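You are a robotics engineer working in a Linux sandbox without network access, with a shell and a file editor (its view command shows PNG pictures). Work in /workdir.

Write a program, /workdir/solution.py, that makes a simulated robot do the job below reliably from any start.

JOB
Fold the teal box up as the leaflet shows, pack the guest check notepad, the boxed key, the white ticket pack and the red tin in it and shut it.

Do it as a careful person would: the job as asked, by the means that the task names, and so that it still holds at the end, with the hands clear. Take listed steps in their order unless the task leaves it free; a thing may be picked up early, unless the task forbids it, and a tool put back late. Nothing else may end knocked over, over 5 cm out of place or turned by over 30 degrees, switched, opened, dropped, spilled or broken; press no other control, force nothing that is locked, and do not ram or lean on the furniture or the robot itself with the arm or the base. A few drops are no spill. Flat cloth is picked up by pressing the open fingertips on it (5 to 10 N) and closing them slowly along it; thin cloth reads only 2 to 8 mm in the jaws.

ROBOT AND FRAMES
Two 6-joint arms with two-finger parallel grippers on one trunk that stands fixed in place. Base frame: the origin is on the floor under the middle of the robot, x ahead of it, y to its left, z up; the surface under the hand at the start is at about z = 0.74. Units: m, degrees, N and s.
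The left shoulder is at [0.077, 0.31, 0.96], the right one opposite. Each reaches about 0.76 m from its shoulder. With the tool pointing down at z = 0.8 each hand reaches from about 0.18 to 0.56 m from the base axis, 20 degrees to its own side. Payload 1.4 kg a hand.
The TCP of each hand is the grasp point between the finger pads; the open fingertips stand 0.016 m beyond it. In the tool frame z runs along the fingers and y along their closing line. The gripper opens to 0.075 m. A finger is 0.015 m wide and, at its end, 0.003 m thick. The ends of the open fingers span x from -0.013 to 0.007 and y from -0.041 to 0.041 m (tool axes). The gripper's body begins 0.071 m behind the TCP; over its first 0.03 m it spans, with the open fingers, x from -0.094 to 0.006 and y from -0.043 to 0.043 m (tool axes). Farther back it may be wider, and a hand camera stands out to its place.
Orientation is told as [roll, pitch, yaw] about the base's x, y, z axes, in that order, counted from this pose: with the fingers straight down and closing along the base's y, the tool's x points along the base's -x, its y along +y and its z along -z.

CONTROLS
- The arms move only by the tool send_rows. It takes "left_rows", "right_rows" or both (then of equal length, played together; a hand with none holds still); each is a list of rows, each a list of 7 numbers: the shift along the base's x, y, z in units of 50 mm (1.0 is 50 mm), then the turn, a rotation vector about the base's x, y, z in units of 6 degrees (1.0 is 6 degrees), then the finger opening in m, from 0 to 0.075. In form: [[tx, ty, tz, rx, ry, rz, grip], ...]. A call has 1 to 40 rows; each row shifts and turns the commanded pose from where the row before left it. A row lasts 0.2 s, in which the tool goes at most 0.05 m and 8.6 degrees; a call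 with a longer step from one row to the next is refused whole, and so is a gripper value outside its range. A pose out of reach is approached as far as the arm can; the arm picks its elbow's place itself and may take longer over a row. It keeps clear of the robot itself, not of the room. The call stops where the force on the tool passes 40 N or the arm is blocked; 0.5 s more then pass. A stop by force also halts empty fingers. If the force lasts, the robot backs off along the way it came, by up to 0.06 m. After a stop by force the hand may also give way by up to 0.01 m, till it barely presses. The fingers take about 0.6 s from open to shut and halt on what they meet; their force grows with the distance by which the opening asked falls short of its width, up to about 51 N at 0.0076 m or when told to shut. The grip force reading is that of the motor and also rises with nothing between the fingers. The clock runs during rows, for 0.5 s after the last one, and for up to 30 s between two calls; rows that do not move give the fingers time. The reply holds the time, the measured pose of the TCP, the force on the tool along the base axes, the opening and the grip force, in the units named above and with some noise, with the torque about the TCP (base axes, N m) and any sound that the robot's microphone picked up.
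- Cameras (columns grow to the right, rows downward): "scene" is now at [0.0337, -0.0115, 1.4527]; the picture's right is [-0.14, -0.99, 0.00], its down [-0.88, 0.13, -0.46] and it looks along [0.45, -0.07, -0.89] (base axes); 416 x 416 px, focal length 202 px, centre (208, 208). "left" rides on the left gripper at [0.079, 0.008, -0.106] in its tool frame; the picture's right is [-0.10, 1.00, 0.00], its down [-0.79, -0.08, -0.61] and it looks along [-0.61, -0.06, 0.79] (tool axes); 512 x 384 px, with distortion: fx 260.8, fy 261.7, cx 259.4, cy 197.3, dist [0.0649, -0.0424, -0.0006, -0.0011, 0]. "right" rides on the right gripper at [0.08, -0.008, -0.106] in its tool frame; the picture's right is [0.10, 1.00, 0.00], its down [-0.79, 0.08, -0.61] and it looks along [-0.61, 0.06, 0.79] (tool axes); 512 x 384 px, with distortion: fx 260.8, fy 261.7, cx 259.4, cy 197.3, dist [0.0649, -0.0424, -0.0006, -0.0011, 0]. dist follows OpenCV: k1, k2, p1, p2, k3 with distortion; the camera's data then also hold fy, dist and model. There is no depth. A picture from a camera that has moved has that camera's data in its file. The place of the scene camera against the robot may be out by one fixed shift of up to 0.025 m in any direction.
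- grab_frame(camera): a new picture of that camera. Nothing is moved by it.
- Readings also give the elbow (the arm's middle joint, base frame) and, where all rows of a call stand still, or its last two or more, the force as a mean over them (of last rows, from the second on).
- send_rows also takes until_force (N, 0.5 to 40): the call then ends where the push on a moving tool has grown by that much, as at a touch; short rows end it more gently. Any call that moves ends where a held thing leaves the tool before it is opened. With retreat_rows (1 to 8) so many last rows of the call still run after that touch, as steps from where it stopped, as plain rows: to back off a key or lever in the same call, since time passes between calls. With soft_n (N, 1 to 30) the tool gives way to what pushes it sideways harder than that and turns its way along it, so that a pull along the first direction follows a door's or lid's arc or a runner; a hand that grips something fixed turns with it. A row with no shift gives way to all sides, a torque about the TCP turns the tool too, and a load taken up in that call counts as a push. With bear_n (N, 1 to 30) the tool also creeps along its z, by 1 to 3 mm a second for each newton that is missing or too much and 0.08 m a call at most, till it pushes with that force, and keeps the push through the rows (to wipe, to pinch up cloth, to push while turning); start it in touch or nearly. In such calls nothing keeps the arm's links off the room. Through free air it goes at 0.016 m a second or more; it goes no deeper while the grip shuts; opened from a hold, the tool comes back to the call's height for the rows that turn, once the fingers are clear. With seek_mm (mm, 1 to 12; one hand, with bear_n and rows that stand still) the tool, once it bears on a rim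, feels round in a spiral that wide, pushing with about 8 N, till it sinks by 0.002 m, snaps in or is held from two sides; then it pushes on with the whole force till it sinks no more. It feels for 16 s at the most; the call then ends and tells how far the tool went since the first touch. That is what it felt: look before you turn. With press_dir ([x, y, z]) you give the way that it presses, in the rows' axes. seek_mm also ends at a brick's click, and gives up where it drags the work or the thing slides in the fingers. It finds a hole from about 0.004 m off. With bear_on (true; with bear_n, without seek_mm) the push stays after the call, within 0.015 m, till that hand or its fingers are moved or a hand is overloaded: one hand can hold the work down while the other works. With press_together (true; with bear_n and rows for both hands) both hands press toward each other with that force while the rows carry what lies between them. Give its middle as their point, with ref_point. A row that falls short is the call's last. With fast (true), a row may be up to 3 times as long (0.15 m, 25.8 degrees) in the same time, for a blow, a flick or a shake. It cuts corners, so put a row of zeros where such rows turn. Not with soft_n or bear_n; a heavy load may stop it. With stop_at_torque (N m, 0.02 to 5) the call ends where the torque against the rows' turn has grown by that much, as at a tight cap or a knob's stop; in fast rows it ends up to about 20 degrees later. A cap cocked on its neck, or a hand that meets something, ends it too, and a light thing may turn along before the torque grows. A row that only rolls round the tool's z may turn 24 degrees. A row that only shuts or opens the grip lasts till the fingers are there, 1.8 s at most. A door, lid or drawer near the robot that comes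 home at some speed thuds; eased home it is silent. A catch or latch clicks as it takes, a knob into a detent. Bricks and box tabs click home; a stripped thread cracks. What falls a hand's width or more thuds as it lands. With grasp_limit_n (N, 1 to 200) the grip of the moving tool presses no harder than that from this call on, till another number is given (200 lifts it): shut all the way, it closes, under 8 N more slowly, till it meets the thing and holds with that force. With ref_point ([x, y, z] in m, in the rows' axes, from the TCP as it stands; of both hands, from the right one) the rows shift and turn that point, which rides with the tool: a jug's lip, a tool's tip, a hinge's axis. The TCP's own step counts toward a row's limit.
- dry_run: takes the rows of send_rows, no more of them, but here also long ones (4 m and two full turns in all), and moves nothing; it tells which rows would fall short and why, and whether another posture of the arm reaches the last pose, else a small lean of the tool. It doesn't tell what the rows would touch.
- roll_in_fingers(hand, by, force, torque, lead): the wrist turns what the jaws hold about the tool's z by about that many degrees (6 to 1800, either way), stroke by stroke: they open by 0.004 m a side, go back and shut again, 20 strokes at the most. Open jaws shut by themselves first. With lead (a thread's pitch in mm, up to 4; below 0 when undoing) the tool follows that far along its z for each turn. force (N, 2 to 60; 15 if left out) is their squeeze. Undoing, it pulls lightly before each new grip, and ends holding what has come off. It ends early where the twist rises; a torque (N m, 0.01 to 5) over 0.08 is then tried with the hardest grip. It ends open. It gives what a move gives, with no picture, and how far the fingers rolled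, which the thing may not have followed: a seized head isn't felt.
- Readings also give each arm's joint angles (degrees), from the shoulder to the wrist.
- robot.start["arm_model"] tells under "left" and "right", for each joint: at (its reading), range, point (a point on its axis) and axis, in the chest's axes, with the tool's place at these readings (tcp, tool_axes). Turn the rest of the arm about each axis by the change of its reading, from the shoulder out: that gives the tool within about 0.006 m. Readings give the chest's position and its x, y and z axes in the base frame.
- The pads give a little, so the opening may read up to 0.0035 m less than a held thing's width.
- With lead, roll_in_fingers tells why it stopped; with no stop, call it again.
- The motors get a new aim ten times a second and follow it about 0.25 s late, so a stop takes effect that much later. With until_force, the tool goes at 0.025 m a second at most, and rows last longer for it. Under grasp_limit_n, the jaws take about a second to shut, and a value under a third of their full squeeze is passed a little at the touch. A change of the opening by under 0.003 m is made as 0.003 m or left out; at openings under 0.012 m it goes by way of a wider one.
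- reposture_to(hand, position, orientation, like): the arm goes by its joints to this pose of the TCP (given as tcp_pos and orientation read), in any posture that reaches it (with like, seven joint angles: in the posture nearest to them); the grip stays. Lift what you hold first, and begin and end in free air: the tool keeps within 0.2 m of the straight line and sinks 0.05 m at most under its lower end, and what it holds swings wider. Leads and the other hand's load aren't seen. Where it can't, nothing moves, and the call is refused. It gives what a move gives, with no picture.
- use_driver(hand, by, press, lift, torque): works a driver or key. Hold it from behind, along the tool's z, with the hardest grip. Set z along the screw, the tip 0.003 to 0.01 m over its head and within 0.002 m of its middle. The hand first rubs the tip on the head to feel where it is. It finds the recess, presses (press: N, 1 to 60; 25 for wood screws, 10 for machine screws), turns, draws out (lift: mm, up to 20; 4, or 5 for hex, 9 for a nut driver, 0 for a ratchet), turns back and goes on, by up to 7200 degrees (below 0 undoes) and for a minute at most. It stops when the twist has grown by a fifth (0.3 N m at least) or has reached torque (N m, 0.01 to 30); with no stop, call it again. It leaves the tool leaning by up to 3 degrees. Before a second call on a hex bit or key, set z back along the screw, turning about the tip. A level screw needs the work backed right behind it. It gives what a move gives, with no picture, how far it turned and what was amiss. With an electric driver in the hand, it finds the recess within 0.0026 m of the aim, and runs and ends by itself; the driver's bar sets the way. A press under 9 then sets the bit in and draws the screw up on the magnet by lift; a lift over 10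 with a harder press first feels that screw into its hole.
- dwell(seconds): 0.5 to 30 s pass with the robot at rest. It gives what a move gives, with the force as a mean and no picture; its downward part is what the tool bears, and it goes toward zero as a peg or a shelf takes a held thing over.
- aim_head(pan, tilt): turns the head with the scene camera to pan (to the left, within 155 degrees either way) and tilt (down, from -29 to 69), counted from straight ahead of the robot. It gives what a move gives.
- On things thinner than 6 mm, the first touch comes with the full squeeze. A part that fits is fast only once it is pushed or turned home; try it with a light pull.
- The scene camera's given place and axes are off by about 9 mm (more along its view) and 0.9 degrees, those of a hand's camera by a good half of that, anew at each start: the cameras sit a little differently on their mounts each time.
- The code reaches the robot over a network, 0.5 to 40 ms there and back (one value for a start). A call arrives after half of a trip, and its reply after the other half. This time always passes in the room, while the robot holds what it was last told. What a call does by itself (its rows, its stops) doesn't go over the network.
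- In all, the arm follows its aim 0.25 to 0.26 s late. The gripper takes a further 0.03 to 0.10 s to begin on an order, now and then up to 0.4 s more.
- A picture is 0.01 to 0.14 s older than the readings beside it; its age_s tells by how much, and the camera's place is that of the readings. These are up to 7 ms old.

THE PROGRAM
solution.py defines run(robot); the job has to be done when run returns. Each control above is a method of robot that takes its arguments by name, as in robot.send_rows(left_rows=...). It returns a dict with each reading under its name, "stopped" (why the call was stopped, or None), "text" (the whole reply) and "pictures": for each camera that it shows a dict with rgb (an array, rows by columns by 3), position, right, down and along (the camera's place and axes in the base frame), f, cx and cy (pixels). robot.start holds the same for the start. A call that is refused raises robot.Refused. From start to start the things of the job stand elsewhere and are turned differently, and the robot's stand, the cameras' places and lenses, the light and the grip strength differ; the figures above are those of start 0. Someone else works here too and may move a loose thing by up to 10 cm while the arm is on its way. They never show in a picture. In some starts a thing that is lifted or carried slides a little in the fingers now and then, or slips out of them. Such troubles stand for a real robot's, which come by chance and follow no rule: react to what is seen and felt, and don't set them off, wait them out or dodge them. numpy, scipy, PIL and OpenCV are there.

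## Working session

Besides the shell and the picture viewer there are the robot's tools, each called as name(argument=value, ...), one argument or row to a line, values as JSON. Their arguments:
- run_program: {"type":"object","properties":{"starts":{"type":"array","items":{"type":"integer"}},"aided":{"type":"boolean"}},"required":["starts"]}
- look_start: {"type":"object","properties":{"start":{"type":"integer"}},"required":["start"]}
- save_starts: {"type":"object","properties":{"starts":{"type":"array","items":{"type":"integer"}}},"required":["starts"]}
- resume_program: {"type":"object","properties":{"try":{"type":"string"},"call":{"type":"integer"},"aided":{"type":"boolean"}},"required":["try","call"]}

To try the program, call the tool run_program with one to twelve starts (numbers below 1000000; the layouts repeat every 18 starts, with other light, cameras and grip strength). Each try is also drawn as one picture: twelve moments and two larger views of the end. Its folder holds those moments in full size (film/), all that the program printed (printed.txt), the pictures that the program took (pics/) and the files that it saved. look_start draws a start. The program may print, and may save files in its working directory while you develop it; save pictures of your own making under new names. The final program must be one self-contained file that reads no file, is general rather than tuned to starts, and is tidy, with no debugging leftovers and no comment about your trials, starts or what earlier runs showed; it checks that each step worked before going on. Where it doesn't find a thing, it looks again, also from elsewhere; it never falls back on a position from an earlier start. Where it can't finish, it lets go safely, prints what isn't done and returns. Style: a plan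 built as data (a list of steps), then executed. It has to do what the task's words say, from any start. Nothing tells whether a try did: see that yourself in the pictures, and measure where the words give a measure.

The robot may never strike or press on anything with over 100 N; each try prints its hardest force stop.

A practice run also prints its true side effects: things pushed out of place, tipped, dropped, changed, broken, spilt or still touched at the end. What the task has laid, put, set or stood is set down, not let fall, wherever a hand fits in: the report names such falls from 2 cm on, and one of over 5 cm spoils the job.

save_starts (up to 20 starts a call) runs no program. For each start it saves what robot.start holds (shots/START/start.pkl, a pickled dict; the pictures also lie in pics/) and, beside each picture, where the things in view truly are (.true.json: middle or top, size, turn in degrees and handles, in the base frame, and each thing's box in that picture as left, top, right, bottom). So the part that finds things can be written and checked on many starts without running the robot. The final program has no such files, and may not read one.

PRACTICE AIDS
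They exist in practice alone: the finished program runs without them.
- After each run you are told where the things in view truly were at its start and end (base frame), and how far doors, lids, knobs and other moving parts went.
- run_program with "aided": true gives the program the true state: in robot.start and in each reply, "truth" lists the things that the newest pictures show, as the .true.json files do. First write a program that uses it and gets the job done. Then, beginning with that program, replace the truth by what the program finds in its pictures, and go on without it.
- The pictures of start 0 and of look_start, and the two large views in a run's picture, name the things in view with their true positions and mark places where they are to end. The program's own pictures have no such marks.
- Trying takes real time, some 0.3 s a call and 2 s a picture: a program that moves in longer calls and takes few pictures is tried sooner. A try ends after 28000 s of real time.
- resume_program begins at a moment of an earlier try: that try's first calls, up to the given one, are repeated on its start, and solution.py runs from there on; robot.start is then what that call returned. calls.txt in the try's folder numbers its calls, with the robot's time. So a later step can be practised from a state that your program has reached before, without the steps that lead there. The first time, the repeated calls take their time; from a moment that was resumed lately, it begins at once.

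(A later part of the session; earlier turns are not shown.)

```bash
cd /workdir && cat src/job.py
```

```text
SPAN = {'side': WALL, 'wing': WING_X - LID_X, 'flap': FLAP_END - LID_END, 'inner': INNER_Y - INNER_END, 'front': WALL}


def crease_frame(box, name, along=0.0):
    """Axes on a crease: x the way its panel points when flat, y along the crease, z off the panel it hangs on."""
    parent, point, axis, _ = PANELS[name]
    return box.frames[parent] @ frame(np.column_stack([np.cross(EZ, axis), -axis, EZ]), point + along * np.abs(axis))


def polar(radius, degrees):
    return radius * np.array([np.cos(np.radians(degrees)), np.sin(np.radians(degrees))])


class Stance:
    """A hand over a crease with its jaws closing across it. Places are (outward, up) from the crease;
    side tells how far outward of the jaws' middle the fingertip lies that is meant."""

    def __init__(self, box, name, hand, along, slant, flip):
        self.name, self.hand, self.along, self.slant, self.flip = name, hand, along, slant, flip
        self.length = SPAN[name.rstrip('+-')]
        self.anchor(box)

    def anchor(self, box):
        self.K = crease_frame(box, self.name, self.along)

    def pose(self, lean, place, side=0.0):
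        R = self.K[:3, :3] @ rot(EY, -lean) @ rot(EX, self.slant) @ axes(-EZ, self.flip * EY)
        return tip_pose(R, apply(self.K, [place[0], 0, place[1]]), self.flip * side)

    def pressing(self, force, lean, place, side=0.0):
        force = (0, -force) if np.isscalar(force) else force
        return loaded(self.hand, self.pose(lean, place, side), self.K[:3, :3] @ [force[0], 0, force[1]], (0, self.flip * side, TIP))

    def tip(self, rig, side=0.0):
        return apply(inv(self.K) @ rig.pose(self.hand), [0, self.flip * side, TIP])[::2]

    def lean(self, rig):
        out, up = self.tip(rig, .01) - self.tip(rig)
        return np.degrees(np.arctan2(up, out))


class Job:
    def __init__(self, rig):
        self.rig = rig
        self.box = None

    def obstacles(self, without=()):
        keep = [k for k, name in enumerate(NAMES) if name not in without]
        F = np.array([self.box.frames[n] for n in NAMES])[RIM_PANEL]
        P = np.einsum('nij,nj->ni', F[:, :3, :3], RIM_POINT) + F[:, :3, 3]
        return P[np.isin(RIM_PANEL, keep) & (P[:, 2] > TABLE + .012)]

    def room(self, hand, poses, gap, obstacles):
        joints = min(joint_room(hand, T) for T in poses)
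        if joints < 0:
            return joints - 100
        body = np.vstack(hand_parts(gap)[8:])
        return min(joints, *(1000 * min(hand_clearance(T, gap, obstacles), apply(T, body)[:, 2].min() - TABLE - .018) for T in poses))

    def choose(self, what, options):
        """options: (room, awkwardness, value)."""
        room, _, value = max(options, key=lambda o: min(o[0], 10) - o[1])
        print('  choose', what, round(room, 1), {k: v for k, v in vars(value).items() if k in ('hand', 'along', 'slant', 'flip')} if isinstance(value, Stance) else '')
        if room < 0:
            raise Failed(f'no hand gets at {what}')
        return value

    def observe(self, *cameras, unsure=None):
        views = [self.rig.look(camera) for camera in cameras]
        sigma = {**{n: 4 if abs(a) > 3 else .5 for n, a in self.box.angles.items()}, **(unsure or {})}
        box = self.box
        if 'scene' in cameras:
            box, _ = place_by_outline(views[cameras.index('scene')], box, range(-12, 13, 3), .05)
        box, share, _ = fit_box(views, box, (.015, .015, .0015, .4, .4, 5), sigma, (20, 14, 10, 7, 5, 4, 3, 3))
        self.box = box.at(frame(rot(EZ, yaw_of(box.T)), [*box.T[:2, 3], TABLE]))
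        return share

    def stance_for(self, name, places, hands, pry_lean, lean):
        others = self.obstacles([n for n in NAMES if name in carried_by(n)])

        def options():
            for hand, along, slant, flip in itertools.product(hands, places, (0, -15, 15, -30, 30), (1, -1)):
                s = Stance(self.box, name, hand, along, slant, flip)
                poses = [s.pose(-2, (.025, 0)), s.pose(pry_lean, (-.01, 0), -OPEN / 2), s.pose(0, (.025, .07))]
                tight = min(self.room(hand, poses, OPEN, others), self.room(hand, [s.pose(lean, polar(.035, 90 + lean))], .01, others))
                stretch = max(60 - inverse(hand, poses[0])[0][2], 0)
                yield tight, abs(slant) / 4 + 10 * abs(along - places[0]) + stretch / 4, s

        return self.choose(name, options())

    def pry(self, s, most, level):
        """Bends a flat panel up a little: one fingertip holds the card down, the other lifts the panel by its cut edge."""
        rig, hand, inside = self.rig, s.hand, .012
        wide = min(OPEN, s.length + inside + .009)
        place, lean = np.array([-inside, CARD / 2]), -1.0
        for _ in range(3):
            rig.move({hand: [s.pose(lean, (place[0], z), -wide / 2) for z in (.012, 0)]}, grip={hand: wide}, step=.04, rest=1)
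            rig.move({hand: [s.pressing(21, lean, place, -wide / 2)]}, step=.02)
            self.trace(s, 'press', False)
            miss = s.tip(rig, -wide / 2)[0] + inside
            if abs(miss) < .0035:
                break
            place[0] -= .8 * miss
        for _ in range(4):
            on_outer = np.dot(rig.torque(hand), s.K[:3, 1]) < 0
            if not on_outer and s.lean(rig) < level:
                break
            lean += .5 if on_outer else -.7
            rig.move({hand: [s.pressing(21, lean, place, -wide / 2)]})
            self.trace(s, f'level {lean:.1f}', False)
        rig.move({hand: [s.pressing(21, lean, place, -wide / 2 + .001)]}, grip={hand: 0}, grasp_limit_n=13, rest=3)
        gap = rig.gap(hand)
        place = (s.tip(rig, -gap / 2)[0], CARD / 2)
        self.trace(s, 'pinch', False)
        for limit, leans in zip((12, 11), np.array_split(np.arange(2, most + 1, 4), 2)):
            rig.move({hand: [s.pressing(21, lean, place, -gap / 2) for lean in leans]}, grasp_limit_n=limit)
        self.trace(s, 'leant')
        rig.move({hand: [s.pressing(force, lean, place, -OPEN / 2) for force, lean in zip((10, 5, 2, 0), np.array([.8, .6, .4, .2]) * most)]
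                  + [s.pose(0, (-inside, z), -OPEN / 2) for z in (.01, .06)]}, grip={hand: OPEN}, rest=1)

    def lift_edge(self, s, lean):
        """Pries a panel till its edge stays clear of the table. Gives its angle."""
        rig, hand = self.rig, s.hand
        rig.travel({hand: s.pose(0, (.025, .06))}, grip={hand: OPEN}, rest=2)
        for level in (.2, -.4, .6, -.8, .2, -.4, None):
            self.observe(hand, 'scene', unsure={s.name: 8})
            s.anchor(self.box)
            angle = self.box.angles[s.name] + self.box.angles['top'] * (s.name == 'inner')
            if angle > 10:
                return angle
            if level is None:
                raise Failed(f'the {s.name} would not come off the table')
            self.pry(s, lean, level)

    def climb(self, s, angle):
        """Shuts the jaws on a panel that stands up a little, rising with it till it is upright between them."""
        rig, hand = self.rig, s.hand
        depth = s.length * np.sin(np.radians(min(angle + 2, 24))) + .001
        gaps = np.array([s.length - .008, .036, .028, .021, .015, .009, 0])
        path = [s.pressing(6, 0, polar(s.length, np.degrees(np.arctan2(depth, gap))) - (0, depth), gap / 2) for gap in gaps]
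        rig.move({hand: [s.pose(-1, (-.010, .01), -OPEN / 2), s.pressing(5, -1, (-.010, CARD / 2), -OPEN / 2)]}, step=.02, rest=1)
        self.trace(s, 'back')
        rig.move({hand: path[:1]}, grip={hand: gaps[0]}, grasp_limit_n=200, rest=2)
        rig.move({hand: path[1:]}, grip={hand: gaps[1:]}, rest=1)
        self.trace(s, 'climbed', False)
        for limit in (45, 200):
            rig.move({}, grip={hand: 0}, grasp_limit_n=limit)
        self.trace(s, 'shut')
        return .0006 < rig.gap(hand) < .004

    def take_panel(self, s, lean=30):
        """Ends with the panel upright between the jaws."""
        for _ in range(3):
            if self.climb(s, self.lift_edge(s, lean)):
                return
            self.rig.move({s.hand: [s.pose(0, (.025, .06))]}, grip={s.hand: OPEN}, rest=2)
        raise Failed('no grip')

    def bend(self, s, most, lean, seconds=8, force=7):
        """Bends the panel in the jaws far over, so that it springs back to about upright. Ends with open jaws round it."""
        rig, hand = self.rig, s.hand
        x, radius = s.tip(rig)
        s.K = s.K @ frame(None, [x, 0, 0])

        def bending(angle, force):
            beyond = np.radians(max(angle - 90 - lean, 0))
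            gap = (s.length - radius) * np.sin(beyond) + CARD if beyond else 0
            return s.pressing(force, min(angle - 90, lean), polar(radius, angle), gap / 2), gap

        path, gaps = zip(*(bending(a, force) for a in np.r_[np.linspace(90, 90 + lean, 7)[1:], np.linspace(90 + lean, most, 3)[1:]]))
        rig.move({hand: path}, grip={hand: gaps}, rest=2)
        rig.call('dwell', seconds=seconds)
        self.trace(s, f'held r={radius:.3f}')
        rig.move({hand: [s.pose(a - 90, polar(radius + .002, a)) for a in np.linspace(90 + lean - 6, 90, 6)]}, grip={hand: .03})

    def fold_flap(self, name, places, most, hands=HANDS, lean=38, seconds=8):
        rig = self.rig
        s = self.stance_for(name, places, hands, 30, lean)
        hand = s.hand
        self.take_panel(s)
        self.bend(s, most, lean, seconds)
        rig.move({hand: [s.pose(0, (0, .11))]}, rest=2)
        self.box = self.box.bent({name: .635 * most - 6.3})
        self.observe(hand, 'scene', unsure={name: 8})

    def raise_front(self, hands):
        rig = self.rig
        s = self.stance_for('inner', (0, -.015, .015, -.034, .034), hands, 22, 36)
        hand = s.hand
        self.take_panel(s, 22)
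        self.bend(s, 160, 36, force=4)
        radius = .032
        rig.move({hand: [s.pose(0, (0, radius))]}, rest=1)
        self.trace(s, 'upright')
        rig.move({}, grip={hand: 0}, grasp_limit_n=200, rest=2)
        s.name = 'front'
        s.anchor(self.box)
        way = [(5, 98), (15, 108), (30, 120), (45, 130), (60, 138), (75, 143), (85, 145)]
        path = [s.pressing(polar(-3, f) + polar(f / 70, f + 90), w - 90, polar(WALL + .0044, f) + polar(radius, w)) for f, w in way]
        rig.move({hand: path}, rest=2)
        rig.call('dwell', seconds=6)
        self.trace(s, 'raised')
        rig.move({hand: [s.pose(w - 90, polar(WALL + .0044, f) + polar(radius, w)) for f, w in ((70, 140), (50, 132))]})
        rig.move({}, grip={hand: .025}, rest=1)
        rig.move({hand: [s.pose(42, polar(WALL + .0044, 50) + polar(.075, 132)), s.pose(0, (.01, .15))]}, rest=2)
        self.box = self.box.bent({'front': 48, 'inner': 82})
        self.observe(hand, 'scene', unsure={'front': 10, 'inner': 10})

    def roll_front(self, hand):
        rig = self.rig
        s = self.choose('roll', [(min(joint_room(hand, s.pose(lean, (0, .05))) for lean in (0, -35)), 0, s)
                                 for flip in (1, -1) for s in [Stance(self.box, 'front', hand, .01 * flip, 0, flip)]])
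        start = self.box.angles['front']

        def behind(angle, lean):
            corner = polar(WALL + .0044, angle) + polar(.0015, angle - 90)
            return corner + polar(.012, max(lean + 90, angle) + 180)

        first = behind(start, 0) + (.008, 0)
        rig.travel({hand: s.pose(0, first + (0, .07), OPEN / 2)}, grip={hand: OPEN})
        rig.move({hand: [s.pose(0, first, OPEN / 2)]}, step=.025, rest=1)
        self.trace(s, 'behind')
        way = list(zip(np.linspace(start, 90, 6), (0, 0, -5, -15, -25, -35)))
        rig.move({hand: [s.pressing((-k * .4, -.5), lean, behind(a, lean), OPEN / 2) for k, (a, lean) in enumerate(way)]}, step=.01, rest=1)
        self.trace(s, 'up')
        hinge = np.array([-.002, WALL + .004])
        for angle, radius, force in ((160, .036, 1), (180, .039, 2), (200, .041, 3), (220, .043, 6), (235, .044, 7), (250, .045, 6), (260, .045, 4), (270, .045, 3)):
            inner = hinge + polar(radius, angle) + polar(.002, angle - 90)
            outer = np.array([.0015, min(.046, inner[1])])
            gap = np.linalg.norm(inner - outer)
            lean = -np.degrees(np.arcsin((inner[1] - outer[1]) / gap))
            rig.move({hand: [s.pressing((-1, -force), lean, (inner + outer) / 2)]}, grip={hand: gap if angle < 270 else 0}, step=.01, rest=1, grasp_limit_n=200)
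            self.trace(s, f'rolled {angle}')
        rig.move({hand: [s.pose(0, (-.002, .02))]}, grip={hand: .02})
        rig.move({hand: [s.pose(0, (-.002, z)) for z in (.03, .045, .06, .12)]}, grip={hand: OPEN}, step=.02, rest=2)
        self.box = self.box.bent({'front': 90, 'top': 90, 'inner': 90})
        self.observe(hand, 'scene')

    def flatten_ridge(self, hand):
        """Presses the top of the front wall flat with the sloping side of the fingers."""
        rig = self.rig
        K = crease_frame(self.box, 'front')

        def pose(lean, place, force=(0, 0)):
            R = K[:3, :3] @ rot(EY, -lean) @ axes(-EZ, EX)
            T = frame(R, apply(K, [place[0], 0, place[1]]) - R @ SLOPE)
            return loaded(hand, T, K[:3, :3] @ [force[0], 0, force[1]], SLOPE)

        def show(tag):
            rig.call('grab_frame', camera=hand)
            t = true_box()
            print('  ', len(LOG), tag, (apply(inv(K) @ rig.pose(hand), SLOPE) * 1000).round(), (K[:3, :3].T @ rig.force(hand)).round(), {n: round(t.angles[n]) for n in ('front', 'top', 'inner', 'side-', 'side+')}, TRUE['teal box']['centre'])

        start = self.box.angles['front']
        first = polar(WALL + .005, start) + (.010, 0)
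        rig.travel({hand: pose(-20, first + (.02, .07))}, grip={hand: 0})
        rig.move({hand: [pose(-20, first)]}, step=.025)
        show('behind')
        rig.move({hand: [pose(-20 + 4 * k, polar(WALL + .005, a), (-.3 * k, -.2 * k)) for k, a in enumerate(np.linspace(start, 90, 6))]}, step=.01)
        show('up')
        for lean, force in ((0, 5), (10, 10), (20, 15), (30, 20), (38, 24)):
            rig.move({hand: [pose(lean, (-.002, WALL + .003), polar(force, 225 + lean * .9))]}, step=.015, turn=5, rest=1)
            show(f'{lean} {force}')
        rig.call('dwell', seconds=6)
        rig.move({hand: [pose(25, (0, WALL + .005)), pose(10, (.02, WALL + .06))]}, step=.02)
        show('off')
        self.box = self.box.bent(true_box().angles)

    def shift_box(self, name, goal):
        """Takes the box by a standing wall and slides it."""
        rig = self.rig
        options = []
        for hand, flip in itertools.product(HANDS, (1, -1)):
            s = Stance(self.box, name, hand, 0, 0, flip)
            T = s.pose(0, (0, .03))
            options.append((min(joint_room(hand, P) for P in (T, goal @ inv(self.box.T) @ T)), 0, s))
        s = self.choose('wall', options)
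        hand, T = s.hand, s.pose(0, (0, .03))
        rig.travel({hand: T}, grip={hand: .035}, height=TABLE + .10)
        rig.move({}, grip={hand: 0}, grasp_limit_n=200, rest=2)
        rig.move({hand: [blend(self.box.T, goal, k) @ inv(self.box.T) @ T for k in np.linspace(0, 1, 5)[1:]]}, step=.015, turn=4, rest=2)
        self.box = self.box.at(goal)
        s.anchor(self.box)
        rig.move({}, grip={hand: .035}, rest=1)
        rig.move({hand: [s.pose(0, (0, .11))]}, rest=2)
        self.observe(hand, 'scene')

    def hold_down(self, hand, point):
        rig = self.rig
        point = apply(self.box.T, [*point, CARD])
        options = [(joint_room(hand, T), abs(pitch - 30) / 5 + abs(abs(spin) - 90) / 30, T) for pitch in (30, 20, 10, 0) for spin in (-90, -60, 60, 90)
                   for T in [tip_pose(leaning(hand, point, pitch, 0, spin), point)]]
        T = self.choose('hold', options)
        rig.travel({hand: shifted(T, .015 * EZ)}, grip={hand: 0}, height=TABLE + .10)
        rig.move({hand: [T, loaded(hand, T, -18 * EZ)]}, step=.02, rest=1)

    def fold_ear(self, name, hand, most=140):
        rig = self.rig
        side = PANELS[name][0]

        def pose(angle, flip, up=0.0):
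            K = crease_frame(self.box.bent({side: 88}), name, np.sign(PANELS[name][3][0, 0]) * (HX + .033 + up))
            out, top = K[:3, :3] @ rot(EY, -angle) @ EX, K[:3, 1] * np.sign(K[2, 1])
            return tip_pose(axes(-top, flip * out), K[:3, 3] + out * (.035 + .004 * flip))

        flip = self.choose(name, [(min(joint_room(hand, pose(a, f)) for a in np.linspace(0, most, 8)), 0, f) for f in (1, -1)])
        rig.travel({hand: pose(0, flip, .06)}, grip={hand: .035}, height=TABLE + .10, rest=2)
        self.observe(hand)
        start = self.box.angles[name]
        rig.move({hand: [pose(start, flip, .06), pose(start, flip)]}, step=.03, rest=1)
        rig.move({}, grip={hand: 0}, grasp_limit_n=200, rest=2)
        print('  ear gap', rig.gap(hand))
        rig.move({hand: [pose(a, flip) for a in np.linspace(start, most, 19)[1:]]}, turn=8.4, rest=1)
        rig.call('dwell', seconds=8)
        self.trace(Stance(self.box, side, hand, 0, 0, 1), 'ear held')
        rig.move({hand: [pose(a, flip) for a in np.linspace(most, 82, 9)[1:]]}, turn=8.4, rest=1)
        rig.move({}, grip={hand: .025}, rest=1)
        rig.move({hand: [pose(82, flip, .07)]}, rest=2)
        self.box = self.box.bent({name: 82})
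        self.observe(hand, unsure={name: 8})
```

```bash
cd /workdir && cat src/box.py src/body.py src/dev.py src/e9.py build.sh
```

```text
# The box, in its own frame: origin under the middle of the floor panel, y toward the lid, z up.
CARD = 0.002
HX, HY, WALL = 0.101, 0.0745, 0.055
EAR_Y, EAR_END = 0.0722, 0.1313
LID_Y, LID_END, LID_X = 0.1297, 0.2716, 0.0973
TOP_Y, INNER_Y, INNER_END = -0.1296, -0.134, -0.1873
WING_X, FLAP_END = 0.1455, 0.3195


def _panels():
    """name: (parent, point on the crease, axis of the crease, outline as it lies flat)."""
    def strip(x0, y0, x1, y1):
        return [(-x0, y0), (x0, y0), (x1, y1), (-x1, y1)]
    P = {'floor': (None, (0, 0), EZ, strip(HX, -HY, HX, HY)),
         'front': ('floor', (0, -HY), -EX, strip(HX, -HY, HX, TOP_Y)),
         'top': ('front', (0, TOP_Y), -EX, strip(.099, TOP_Y, .099, INNER_Y)),
         'inner': ('top', (0, INNER_Y), -EX, strip(.0985, INNER_Y, .0955, INNER_END)),
         'back': ('floor', (0, HY), EX, strip(HX, HY, HX, LID_Y)),
         'lid': ('back', (0, LID_Y), EX, strip(LID_X, LID_Y, LID_X, LID_END)),
         'flap': ('lid', (0, LID_END), EX, strip(.094, LID_END, .081, FLAP_END))}
    wing = [(LID_X, .1335), (.1135, .1405), (.126, .1535), (.137, .170), (WING_X, .189), (WING_X, .2487), (LID_X, .2675)]
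    ear = [(.1035, EAR_Y), (.1545, EAR_Y), (.1545, .113), (.144, EAR_END), (.1035, EAR_END)]
    for s, n in ((-1, '-'), (1, '+')):
        P['side' + n] = ('floor', (s * HX, 0), -s * EY, [(s * HX, -EAR_Y), (s * .156, -EAR_Y), (s * .156, EAR_Y), (s * HX, EAR_Y)])
        P['wing' + n] = ('lid', (s * LID_X, 0), -s * EY, [(s * x, y) for x, y in wing])
        for t, e in ((-1, 'front ear'), (1, 'back ear')):
            P[e + n] = ('side' + n, (0, t * EAR_Y), t * EX, [(s * x, t * y) for x, y in ear])
    return {name: (parent, np.array([*point, CARD / 2]), axis, np.array(outline))
            for name, (parent, point, axis, outline) in P.items()}


PANELS = _panels()
NAMES = list(PANELS)


def carried_by(name):
    """The creases between a panel and the floor."""
    return [] if name == 'floor' else [name] + carried_by(PANELS[name][0])


def depth_inside(outline, xy):
    """How far points lie inside a convex outline; below zero outside it."""
    along = np.roll(outline, -1, 0) - outline
    inward = np.column_stack([-along[:, 1], along[:, 0]]) / np.linalg.norm(along, axis=1)[:, None]
    inward *= np.sign(np.dot(outline.mean(0) - outline[0], inward[0]))
    return (xy @ inward.T - (outline * inward).sum(1)).min(-1)


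class Box:
    """Where the box lies and how far each of its creases is bent."""

    def __init__(self, T, angles=None):
        self.T = T
        self.angles = dict.fromkeys(NAMES[1:], 0.0) if angles is None else dict(angles)
        self.frames = {'floor': T}
        for name, (parent, point, axis, _) in list(PANELS.items())[1:]:
            self.frames[name] = self.frames[parent] @ about(axis, point, self.angles[name])

    def bent(self, angles):
        return Box(self.T, {**self.angles, **angles})

    def at(self, T):
        return Box(T, self.angles)

    def corners(self, name):
        outline = PANELS[name][3]
        return apply(self.frames[name], np.column_stack([outline, np.full(len(outline), CARD / 2)]))

    def hides(self, eye, pts, slack=0.004):
        """Which points have card between them and the eye."""
        hidden = np.zeros(len(pts), bool)
        far = np.linalg.norm(pts - eye, axis=1)
        for name, F in self.frames.items():
            e, P = apply(inv(F), eye), apply(inv(F), pts)
            s = (CARD / 2 - e[2]) / (P[:, 2] - e[2] + 1e-12)
            hidden |= (s > 0) & ((1 - s) * far > slack) & (depth_inside(PANELS[name][3], e[:2] + s[:, None] * (P - e)[:, :2]) > 0)
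        return hidden


OPEN, TIP = 0.075, 0.016
SLOPE = np.array([-.026, 0, -.010])
STIFFNESS = np.array([80, 80, 80, 10, 10, 10.0])


def tip_pose(R, point, y=0.0):
    """The tool pose that has the end of the fingers, y off their middle, at a point."""
    return frame(R, np.asarray(point) - R @ np.array([0, y, TIP]))


def loaded(hand, T, force, spot=(0, 0, TIP)):
    """The pose to ask for so that the soft arm, standing at T, presses there with a spot of its hand."""
    q, point = inverse(hand, T)[0], apply(T, spot)
    torques = [np.dot(F[:3, :3] @ axis, np.cross(point - apply(F, hub), force))
               for F, hub, axis in zip(link_frames(hand, q), *joint_lines(hand))]
    give = np.degrees(torques / STIFFNESS)
    return forward(hand, q + give / max(1, abs(give).max() / 11)) @ inv(forward(hand, q)) @ T


def joint_room(hand, T):
    """By about how many degrees a pose keeps within the arm's limits and off the robot's own trunk."""
    q, margin = inverse(hand, T)
    camera = apply(T, [.085, 0, -.115])[:2] - [.06, .3 * SIDE[hand]]
    return min(margin, 77 - q[0], 300 * (np.linalg.norm(camera) - .115))


def block(xs, ys, zs):
    return np.array([[x, y, z] for x in xs for y in ys for z in zs])


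def hand_parts(gap):
    """Corners of the convex parts of a hand, in its tool frame."""
    slices = [(.016, -.005, .003), (0, -.016, .0045), (-.025, -.041, .012), (-.05, -.062, .026), (-.069, -.062, .026)]
    fingers = [np.vstack([block((x, .007), (s * gap / 2, s * (gap / 2 + thick)), (z,)) for z, x, thick in pair])
               for s in (-1, 1) for pair in zip(slices, slices[1:])]
    return fingers + [block((-.094, .007), (-.045, .045), (-.069, -.10)), block((-.08, -.008), (-.036, .036), (-.10, -.2)),
                      block((-.01, .075), (-.012, .012), (-.11, -.135)), block((.062, .102), (-.03, .03), (-.095, -.135))]


def arm_parts(hand, q, gap):
    """Corners of the convex parts of a whole arm, in the base frame."""
    links, (points, _) = link_frames(hand, q), joint_lines(hand)
    shoulder, elbow, wrist, _, hub = (apply(links[j], points[j]) for j in (1, 2, 3, 4, 5))
    motor = apply(links[3], points[4] + [.07, 0, 0])
    ball = np.vstack([np.eye(3), -np.eye(3), block((-.6, .6), (-.6, .6), (-.6, .6))])
    rods = [np.vstack([a + ball * r, b + ball * r])
            for a, b, r in ((shoulder, elbow, .055), (elbow, wrist, .06), (wrist, hub, .05), (hub, motor, .045))]
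    return [apply(forward(hand, q), part) for part in hand_parts(gap)] + rods


HAND_CORNERS = np.vstack(hand_parts(OPEN))


@functools.lru_cache(None)
def hand_faces(gap):
    return [ConvexHull(part).equations for part in hand_parts(gap)]


def hand_clearance(T, gap, points):
    """About how far the hand keeps from a cloud of points."""
    P = apply(inv(T), points)
    P = P[np.linalg.norm(P - [0, 0, -.09], axis=1) < .17]
    return min((P @ E[:, :3].T + E[:, 3]).max(1).min() for E in hand_faces(round(gap, 3))) if len(P) else .03


import pickle, time, traceback, sys, copy
LOG = []
TRUE = {}
JOB = [None]
GRIP = {}
np.set_printoptions(precision=3, suppress=True, linewidth=200)
TN = {'front': 'front wall', 'top': 'wall top', 'inner': 'inner wall', 'back': 'back wall', 'lid': 'lid', 'flap': 'lid flap'}
for _n, _w in (('-', 'left'), ('+', 'right')):
    TN.update({'side' + _n: _w + ' side', 'wing' + _n: _w + ' lid wing', 'front ear' + _n: _w + ' front ear', 'back ear' + _n: _w + ' back ear'})
_call = Rig.call


def pack(v):
    if isinstance(v, Box):
        return ('BOX', v.T, v.angles)
    return copy.deepcopy(v)


def snapshot(rig):
    job = JOB[0]
    if LOG:
        LOG[-1]['after'] = dict(offsets=dict(rig.offsets), mounts=dict(rig.mounts), aim=copy.deepcopy(rig.aim), grip={**rig.grip, **GRIP}, true=dict(TRUE),
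                                job={k: pack(v) for k, v in vars(job).items() if k != 'rig'} if job else {})


def _logged(self, control, **kw):
    snapshot(self)
    r = _call(self, control, **kw)
    for h in HANDS:
        if h + '_rows' in kw and control == 'send_rows':
            GRIP[h] = kw[h + '_rows'][-1][6]
    if control == 'grab_frame':
        for t in r.get('truth') or []:
            TRUE[t['name']] = t
    rec = {k: v for k, v in r.items() if k not in ('pictures', 'truth')}
    if control == 'grab_frame':
        rec['pictures'] = {kw['camera']: r['pictures'][kw['camera']]}
        rec['truth'] = r.get('truth')
        rec['true'] = dict(TRUE)
    f = sys._getframe(1)
    stack = []
    while f and len(stack) < 6:
        stack.append(f.f_code.co_name)
        f = f.f_back
    rec.update(control=control, args=kw, aim={h: self.aim[h].copy() for h in HANDS}, offsets=dict(self.offsets), mounts=dict(self.mounts), stack=stack)
    LOG.append(rec)
    if control == 'send_rows' and (r['stopped'] or 'out of reach' in r['text']) and 'until_force' not in kw:
        print('  !', len(LOG), stack[1:4], (r['stopped'] or '')[:90], [l[:150] for l in r['text'].split('\n') if 'reach' in l or 'meet' in l])
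    for l in r['text'].split('\n'):
        if control != 'grab_frame' and any(w in l.lower() for w in ('click', 'thud', 'sound', 'heard', 'crack')):
            print('  sound', len(LOG), l[:150])
    return r


Rig.call = _logged


def true_box():
    b = TRUE['teal box']
    return Box(frame(rot(EZ, b['yaw']), [*b['centre'][:2], TABLE]), {n: TRUE.get('teal box ' + t, {}).get('now', 0.0) for n, t in TN.items()})


def run(robot):
    rig = Rig(robot)
    try:
        main(rig)
    except Exception:
        print(traceback.format_exc(limit=-2))
    finally:
        snapshot(rig)
        pickle.dump(LOG, open('log.pkl', 'wb'))


_observe = Job.observe


def _obs(self, *a, **kw):
    before = self.box
    share = _observe(self, *a, **kw)
    t = true_box()
    if not hasattr(self, 'shift'):
        self.shift = self.box.T @ inv(t.T)
    e = untwist(inv(self.shift @ t.T) @ self.box.T) * [1000, 1000, 1000, 57.3, 57.3, 57.3]
    print(f'  see #{len(LOG)}', self.box.T[:2, 3], round(yaw_of(self.box.T), 1), 'share', round(share, 2), 'err', e[[0, 1, 2, 5]].round().astype(int),
          ' '.join(f'{n}:{a:.0f}/{t.angles[n]:.0f}' for n, a in self.box.angles.items() if abs(a - t.angles[n]) > 3 or abs(before.angles[n] - t.angles[n]) > 2 or n in (kw.get('unsure') or ())))
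    LOG[-1].update(guess=(before.T, before.angles), seen=(self.box.T, self.box.angles), observe=(a, kw), shift=self.shift)
    if USE_TRUE_ANGLES:
        if abs(e[:2]).max() > 6:
            self.box = self.box.at(self.shift @ t.T)
        self.box = self.box.bent(t.angles)
    return share


def _trace(self, s, tag, look=True):
    rig, hand = self.rig, s.hand
    g = rig.gap(hand)
    tips = np.r_[s.tip(rig, -g / 2), s.tip(rig, g / 2)] * 1000
    F = s.K[:3, :3].T @ rig.force(hand)
    z = s.K[:3, :3].T @ rig.pose(hand)[:3, 2]
    if TRACE and look:
        rig.call('grab_frame', camera=hand)
    t = true_box()
    print(f'   #{len(LOG)}', s.name, tag, tips.round().astype(int), 'lean', round(s.lean(rig), 1), 'gap', round(g * 1000, 1), rig.reply[hand + '_grip_force'], 'F', F.round().astype(int), round(float(rig.torque(hand) @ s.K[:3, 1]), 1),
          *([' '.join(f'{n}:{a:.0f}' for n, a in t.angles.items() if abs(a - self.box.angles[n]) > 2), TRUE['teal box']['centre'][:2]] if TRACE and look else []))


USE_TRUE_ANGLES = True
TRACE = True
Job.observe = _obs
Job.trace = _trace


def begin(rig):
    job = JOB[0] = Job(rig)
    if RESUME:
        import base64
        r = pickle.loads(base64.b64decode(RESUME))
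        rig.offsets, rig.mounts, rig.aim, rig.grip = r['offsets'], r['mounts'], r['aim'], r['grip']
        TRUE.update(r['true'])
        vars(job).update({k: Box(*v[1:]) if isinstance(v, tuple) and len(v) == 3 and isinstance(v[0], str) else v for k, v in r['job'].items()})
        LOG.extend({'control': 'none', 'text': ''} for _ in range(r['n']))
    return job


def main(rig):
    job = begin(rig)
    job.flatten_ridge('right')
    if job.box.angles['front'] < 85:
        job.roll_front('right')
#!/bin/bash
# build.sh EXPERIMENT [RUN CALL]
cd /workdir/src; cat $(cat ORDER) dev.py $1 > ../solution.py
python3 - "$2" "$3" >> ../solution.py <<'P'
import sys,pickle,glob,base64
if sys.argv[1]:
    n=int(sys.argv[2]);r=pickle.load(open(glob.glob(f'/workdir/runs/{sys.argv[1]}*/log.pkl')[0],'rb'))[n-1]
    if 'after' in r: a=r['after']
    else:
        s=dict(r['state']);a=dict(offsets=r['offsets'],mounts=r['mounts'],aim=r['aim'],grip=s.pop('grip'),true=s.pop('true'),job=dict(s,box=('BOX',*s['box'])))
    print('\n\nRESUME =',repr(base64.b64encode(pickle.dumps(dict(a,n=n))).decode()))
else: print('\n\nRESUME = None')
P
python3 -m py_compile ../solution.py
```

```bash
cd /workdir && cat src/rig.py src/kin.py src/cam.py
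```

```text
class Failed(Exception):
    """A step that did not come off."""


class Rig:
    """The two arms and the cameras. Its poses are real ones: the motors' readings put right by the calibration."""

    def __init__(self, robot):
        self.robot = robot
        self.reply = robot.start
        self.offsets = {h: np.zeros(6) for h in HANDS}
        self.mounts = {camera: np.eye(4) for camera in (*HANDS, 'scene')}
        self.aim = {h: self.read_pose(h) for h in HANDS}
        self.grip = {h: float(np.clip(self.gap(h), 0, OPEN)) for h in HANDS}

    def call(self, control, **arguments):
        try:
            self.reply = {**self.reply, 'stopped': None, **getattr(self.robot, control)(**arguments)}
        except self.robot.Refused as refusal:
            raise Failed(f'{control} was refused: {refusal}') from None
        return self.reply

    def gap(self, hand):
        return self.reply[hand + '_finger_gap']

    def force(self, hand):
        return np.array(self.reply[hand + '_contact_force'])

    def torque(self, hand):
        return np.array(self.reply[hand + '_wrist_torque'])

    def read_pose(self, hand):
        R = Rot.from_euler('xyz', self.reply[hand + '_orientation'], degrees=True).as_matrix()
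        return frame(R @ DOWN, self.reply[hand + '_tcp_pos'])

    def to_real(self, hand, T):
        return forward(hand, inverse(hand, T)[0] + self.offsets[hand])

    def to_motor(self, hand, T):
        q = inverse(hand, T)[0]
        return forward(hand, q - self.offsets[hand]) @ inv(forward(hand, q)) @ T

    def pose(self, hand):
        return self.to_real(hand, self.read_pose(hand))

    def target(self, hand):
        return self.to_real(hand, self.aim[hand])

    def joints(self, hand):
        return inverse(hand, self.pose(hand))[0]

    def move(self, paths, grip=None, step=0.04, turn=7.0, rest=0, **options):
        """Takes the hands through lists of poses, in step with each other. Tells whether they got to the end.

        A hand's grip is one opening, or one for each of its poses."""
        paths = {**{h: [] for h in grip or {}}, **paths}
        count = max(max(map(len, paths.values())), 1)
        legs = {h: [self.aim[h]] + [self.to_motor(h, T) for T in path] for h, path in paths.items()}
        legs = {h: way + way[-1:] * (count + 1 - len(way)) for h, way in legs.items()}
        grips = {h: np.broadcast_to({**self.grip, **(grip or {})}[h], count) for h in paths}
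        rows = {h: [] for h in paths}
        for i in range(count):
            pieces = max(max(np.linalg.norm(way[i + 1][:3, 3] - way[i][:3, 3]) / step,
                             np.linalg.norm(turn_between(way[i], way[i + 1])) / turn, 1) for way in legs.values())
            pieces = int(np.ceil(pieces - 1e-6))
            for h, way in legs.items():
                row = np.r_[(way[i + 1][:3, 3] - way[i][:3, 3]) / .05, turn_between(way[i], way[i + 1]) / 6] / pieces
                rows[h] += [[*row.tolist(), float(grips[h][i])]] * pieces
        for h in paths:
            self.grip[h] = float(grips[h][-1])
            rows[h] += [[0.0] * 6 + [self.grip[h]]] * rest
        for first in range(0, max(map(len, rows.values())), 40):
            reply = self.call('send_rows', **{h + '_rows': r[first:first + 40] for h, r in rows.items()}, **options)
            if reply['stopped'] or 'out of reach' in reply['text']:
                self.aim.update({h: self.read_pose(h) for h in paths})
                return False
        self.aim.update({h: way[-1] for h, way in legs.items()})
        return True

    def route(self, hand, T, height):
        """A way through free air: straight up to a height, over by the joints, straight down."""
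        ends = [self.target(hand), T]
        for k, end in enumerate(list(ends)):
            for part in (1, .75, .5, .25, 0):
                ends[k] = shifted(end, EZ * part * max(height - end[2, 3], 0))
                if inverse(hand, ends[k])[1] > 1:
                    break
        a, b = (inverse(hand, end)[0] for end in ends)
        count = int(max(np.abs(b - a).max() / 7, np.linalg.norm(ends[1][:3, 3] - ends[0][:3, 3]) / .035)) + 1
        over = [forward(hand, a + (b - a) * s) for s in np.linspace(0, 1, count + 1)]
        lowest = min(end[2, 3] for end in ends)
        return [shifted(P, EZ * max(lowest - P[2, 3], 0)) for P in over] + [T]

    def travel(self, targets, height=TABLE + .13, **options):
        if not self.move({h: self.route(h, T, height) for h, T in targets.items()}, step=.048, turn=8.4, **options):
            raise Failed(f"an arm was stopped on its way: {self.reply['stopped'] or 'out of reach'}")

    def park_pose(self, hand):
        return frame(rot(EZ, 30 * SIDE[hand]) @ DOWN, [.24, .45 * SIDE[hand], 1.0])

    def park(self, *hands):
        self.travel({h: self.park_pose(h) for h in hands})

    def look(self, camera):
        view = View(self.call('grab_frame', camera=camera)['pictures'][camera])
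        view.camera, view.told = camera, view.T
        view.tool = self.read_pose(camera) if camera in HANDS else None
        view.T = self.camera_pose(view)
        for hand in HANDS:
            view.hide(arm_parts(hand, self.joints(hand), self.gap(hand)), 4 if camera == 'scene' else 7)
        return view

    def camera_pose(self, view):
        if view.tool is None:
            return view.told @ self.mounts['scene']
        return self.to_real(view.camera, view.tool) @ inv(view.tool) @ view.told @ self.mounts[view.camera]
import functools
import itertools

import numpy as np
import cv2
from scipy import ndimage
from scipy.optimize import least_squares
from scipy.spatial import ConvexHull
from scipy.spatial.transform import Rotation as Rot

HANDS = ('left', 'right')
SIDE = {'left': 1.0, 'right': -1.0}
DOWN = np.diag([-1.0, 1.0, -1.0])
EX, EY, EZ = np.eye(3)


def unit(v):
    v = np.asarray(v, float)
    return v / np.linalg.norm(v)


def rot(axis, deg):
    return Rot.from_rotvec(unit(axis) * np.radians(deg)).as_matrix()


def frame(R=None, p=(0, 0, 0)):
    T = np.eye(4)
    if R is not None:
        T[:3, :3] = R
    T[:3, 3] = p
    return T


def inv(T):
    return frame(T[:3, :3].T, -T[:3, :3].T @ T[:3, 3])


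def apply(T, pts):
    return np.asarray(pts, float) @ T[:3, :3].T + T[:3, 3]


def about(axis, point, deg):
    R = rot(axis, deg)
    return frame(R, np.asarray(point) - R @ point)


def shifted(T, d):
    return frame(T[:3, :3], T[:3, 3] + d)


def turn_between(A, B):
    return np.degrees(Rot.from_matrix(B[:3, :3] @ A[:3, :3].T).as_rotvec())


def blend(A, B, s):
    R = Rot.from_rotvec(np.radians(turn_between(A, B)) * s).as_matrix() @ A[:3, :3]
    return frame(R, A[:3, 3] + s * (B[:3, 3] - A[:3, 3]))


def axes(z, x):
    """Tool axes with the fingers along z and the camera side toward x."""
    z = unit(z)
    x = unit(np.asarray(x, float) - z * np.dot(x, z))
    return np.column_stack([x, np.cross(z, x), z])


# Arm geometry with the joints, counted from the elbow-square posture, at zero.
UPPER, FORE, WRIST, TCP_FROM_WRIST = 0.264, np.array([0.245, 0.06]), 0.074, np.array([0.044, 0, 0.1663])
Q_ZERO = np.array([0, 0, 90, 90, 90, 0.0])
Q_RANGE = np.array([[-148, 173], [-88, 118], [2, 175], [-88, 88], [2, 178], [-118, 118.0]])


def joint_lines(hand):
    s = SIDE[hand]
    points = np.array([[.06, .3 * s, .92], [.08, .3 * s, .96], [.08, .3 * s, 1.224],
                       [.325, .3 * s, 1.284], [.325, .3 * s, 1.21], [.325, .3 * s, 1.21]])
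    return points, np.array([-s * EZ, EY, EY, EY, s * EX, s * EZ])


def link_frames(hand, q):
    T, out = np.eye(4), []
    for p, a, d in zip(*joint_lines(hand), np.asarray(q) - Q_ZERO):
        T = T @ about(a, p, d)
        out.append(T)
    return out


def forward(hand, q):
    return link_frames(hand, q)[-1] @ frame(DOWN, [.281, .3 * SIDE[hand], 1.0437])


def inverse(hand, T):
    """Joint angles for a tool pose and their least distance from a limit, in degrees."""
    s = SIDE[hand]
    w = T[:3, 3] - T[:3, :3] @ TCP_FROM_WRIST - [.06, .3 * s, .96]
    pan = np.arctan2(w[1], w[0])
    M = rot(EZ, -np.degrees(pan)) @ T[:3, :3] @ DOWN
    pitch, roll, spin = np.arctan2(M[0, 2], M[2, 2]), -np.arcsin(np.clip(M[1, 2], -1, 1)), np.arctan2(M[1, 0], M[1, 1])
    r = np.hypot(w[0], w[1]) - 0.02 + WRIST * np.sin(pitch)
    z = w[2] + WRIST * np.cos(pitch)
    d, fore = np.hypot(r, z), np.hypot(*FORE)
    over = max(d - (UPPER + fore), 0)
    c1 = np.clip((UPPER ** 2 + d * d - fore ** 2) / (2 * UPPER * d), -1, 1)
    c2 = np.clip((d * d - UPPER ** 2 - fore ** 2) / (2 * UPPER * fore), -1, 1)
    a2 = np.arctan2(r, z) - np.arccos(c1)
    a3 = np.arccos(c2) - np.arctan2(*FORE)
    q = np.degrees([-s * pan, a2, a3, pitch - a2 - a3, s * roll, s * spin]) + Q_ZERO
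    margin = min((q - Q_RANGE[:, 0]).min(), (Q_RANGE[:, 1] - q).min(), np.degrees(np.arccos(c2)) - 10)
    return q, margin - 1000 * over


def yaw_of(T):
    return np.degrees(np.arctan2(T[1, 0], T[0, 0]))


TABLE = 0.74


class View:
    """A picture with its lens, the place of its camera and the pixels that the arms leave free."""

    def __init__(self, pic):
        self.rgb = np.ascontiguousarray(pic['rgb'])
        self.f = np.array([pic['f'], pic.get('fy') or pic['f']], float)
        self.c = np.array([pic['cx'], pic['cy']], float) - 0.5
        self.dist = np.zeros(5) if pic.get('dist') is None else np.array(pic['dist'], float)
        R = np.column_stack([pic['right'], pic['down'], pic['along']])
        self.T = frame(Rot.from_matrix(R).as_matrix(), pic['position'])
        self.free = np.zeros(self.rgb.shape[:2], np.uint8)
        self.free[2:-2, 2:-2] = 1
        self.smooth = cv2.GaussianBlur(self.rgb.astype(np.float32), (0, 0), 0.7)
        r, g, b = np.moveaxis(self.smooth, 2, 0)
        self.teal = (g + b - 2 * r) / (r + g + b + 20)
        self.light = np.log(g + 10)

    def pixels(self, P):
        """Pixels of points given in the camera's own axes."""
        z = np.maximum(P[..., 2], 1e-3)
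        x, y = np.clip(P[..., 0] / z, -30, 30), np.clip(P[..., 1] / z, -30, 30)
        k1, k2, p1, p2, k3 = self.dist
        r2 = np.minimum(x * x + y * y, 2.0)
        g = 1 + r2 * (k1 + r2 * (k2 + r2 * k3))
        u = np.stack([x * g + 2 * p1 * x * y + p2 * (r2 + 2 * x * x), y * g + p1 * (r2 + 2 * y * y) + 2 * p2 * x * y], -1)
        return np.where(P[..., 2:] > 1e-3, u * self.f + self.c, -1e4)

    def project(self, pts):
        return self.pixels(apply(inv(self.T), pts))

    def rays(self, uv):
        K = np.array([[self.f[0], 0, self.c[0]], [0, self.f[1], self.c[1]], [0, 0, 1]])
        xy = cv2.undistortPoints(np.asarray(uv, float).reshape(-1, 1, 2), K, self.dist).reshape(-1, 2)
        return np.column_stack([xy, np.ones(len(xy))]) @ self.T[:3, :3].T

    def on_plane(self, uv, z):
        d = self.rays(uv)
        return self.T[:3, 3] + d * ((z - self.T[2, 3]) / d[:, 2:])

    def hide(self, parts, margin):
        """Marks the pixels that convex bodies cover as not free."""
        for part in parts:
            P = apply(inv(self.T), part)
            near, far = P[P[:, 2] <= .02], P[P[:, 2] > .02]
            if len(far):
                cuts = [a + (b - a) * (.02 - a[2]) / (b[2] - a[2]) for a in near for b in far]
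                hull = cv2.convexHull(self.pixels(np.vstack([far, *cuts])).astype(np.int32))
                cv2.fillConvexPoly(self.free, hull, 0)
                cv2.polylines(self.free, [hull], True, 0, 2 * margin)


def sample(image, uv):
    uv = uv.astype(np.float32)
    return cv2.remap(image, uv[..., 0], uv[..., 1], cv2.INTER_LINEAR)


def grid(T, xs, ys):
    """Points of a frame's plane: rows along its x, columns along its y."""
    X, Y = np.meshgrid(xs, ys, indexing='ij')
    return apply(T, np.stack([X, Y, 0 * X], -1))
```

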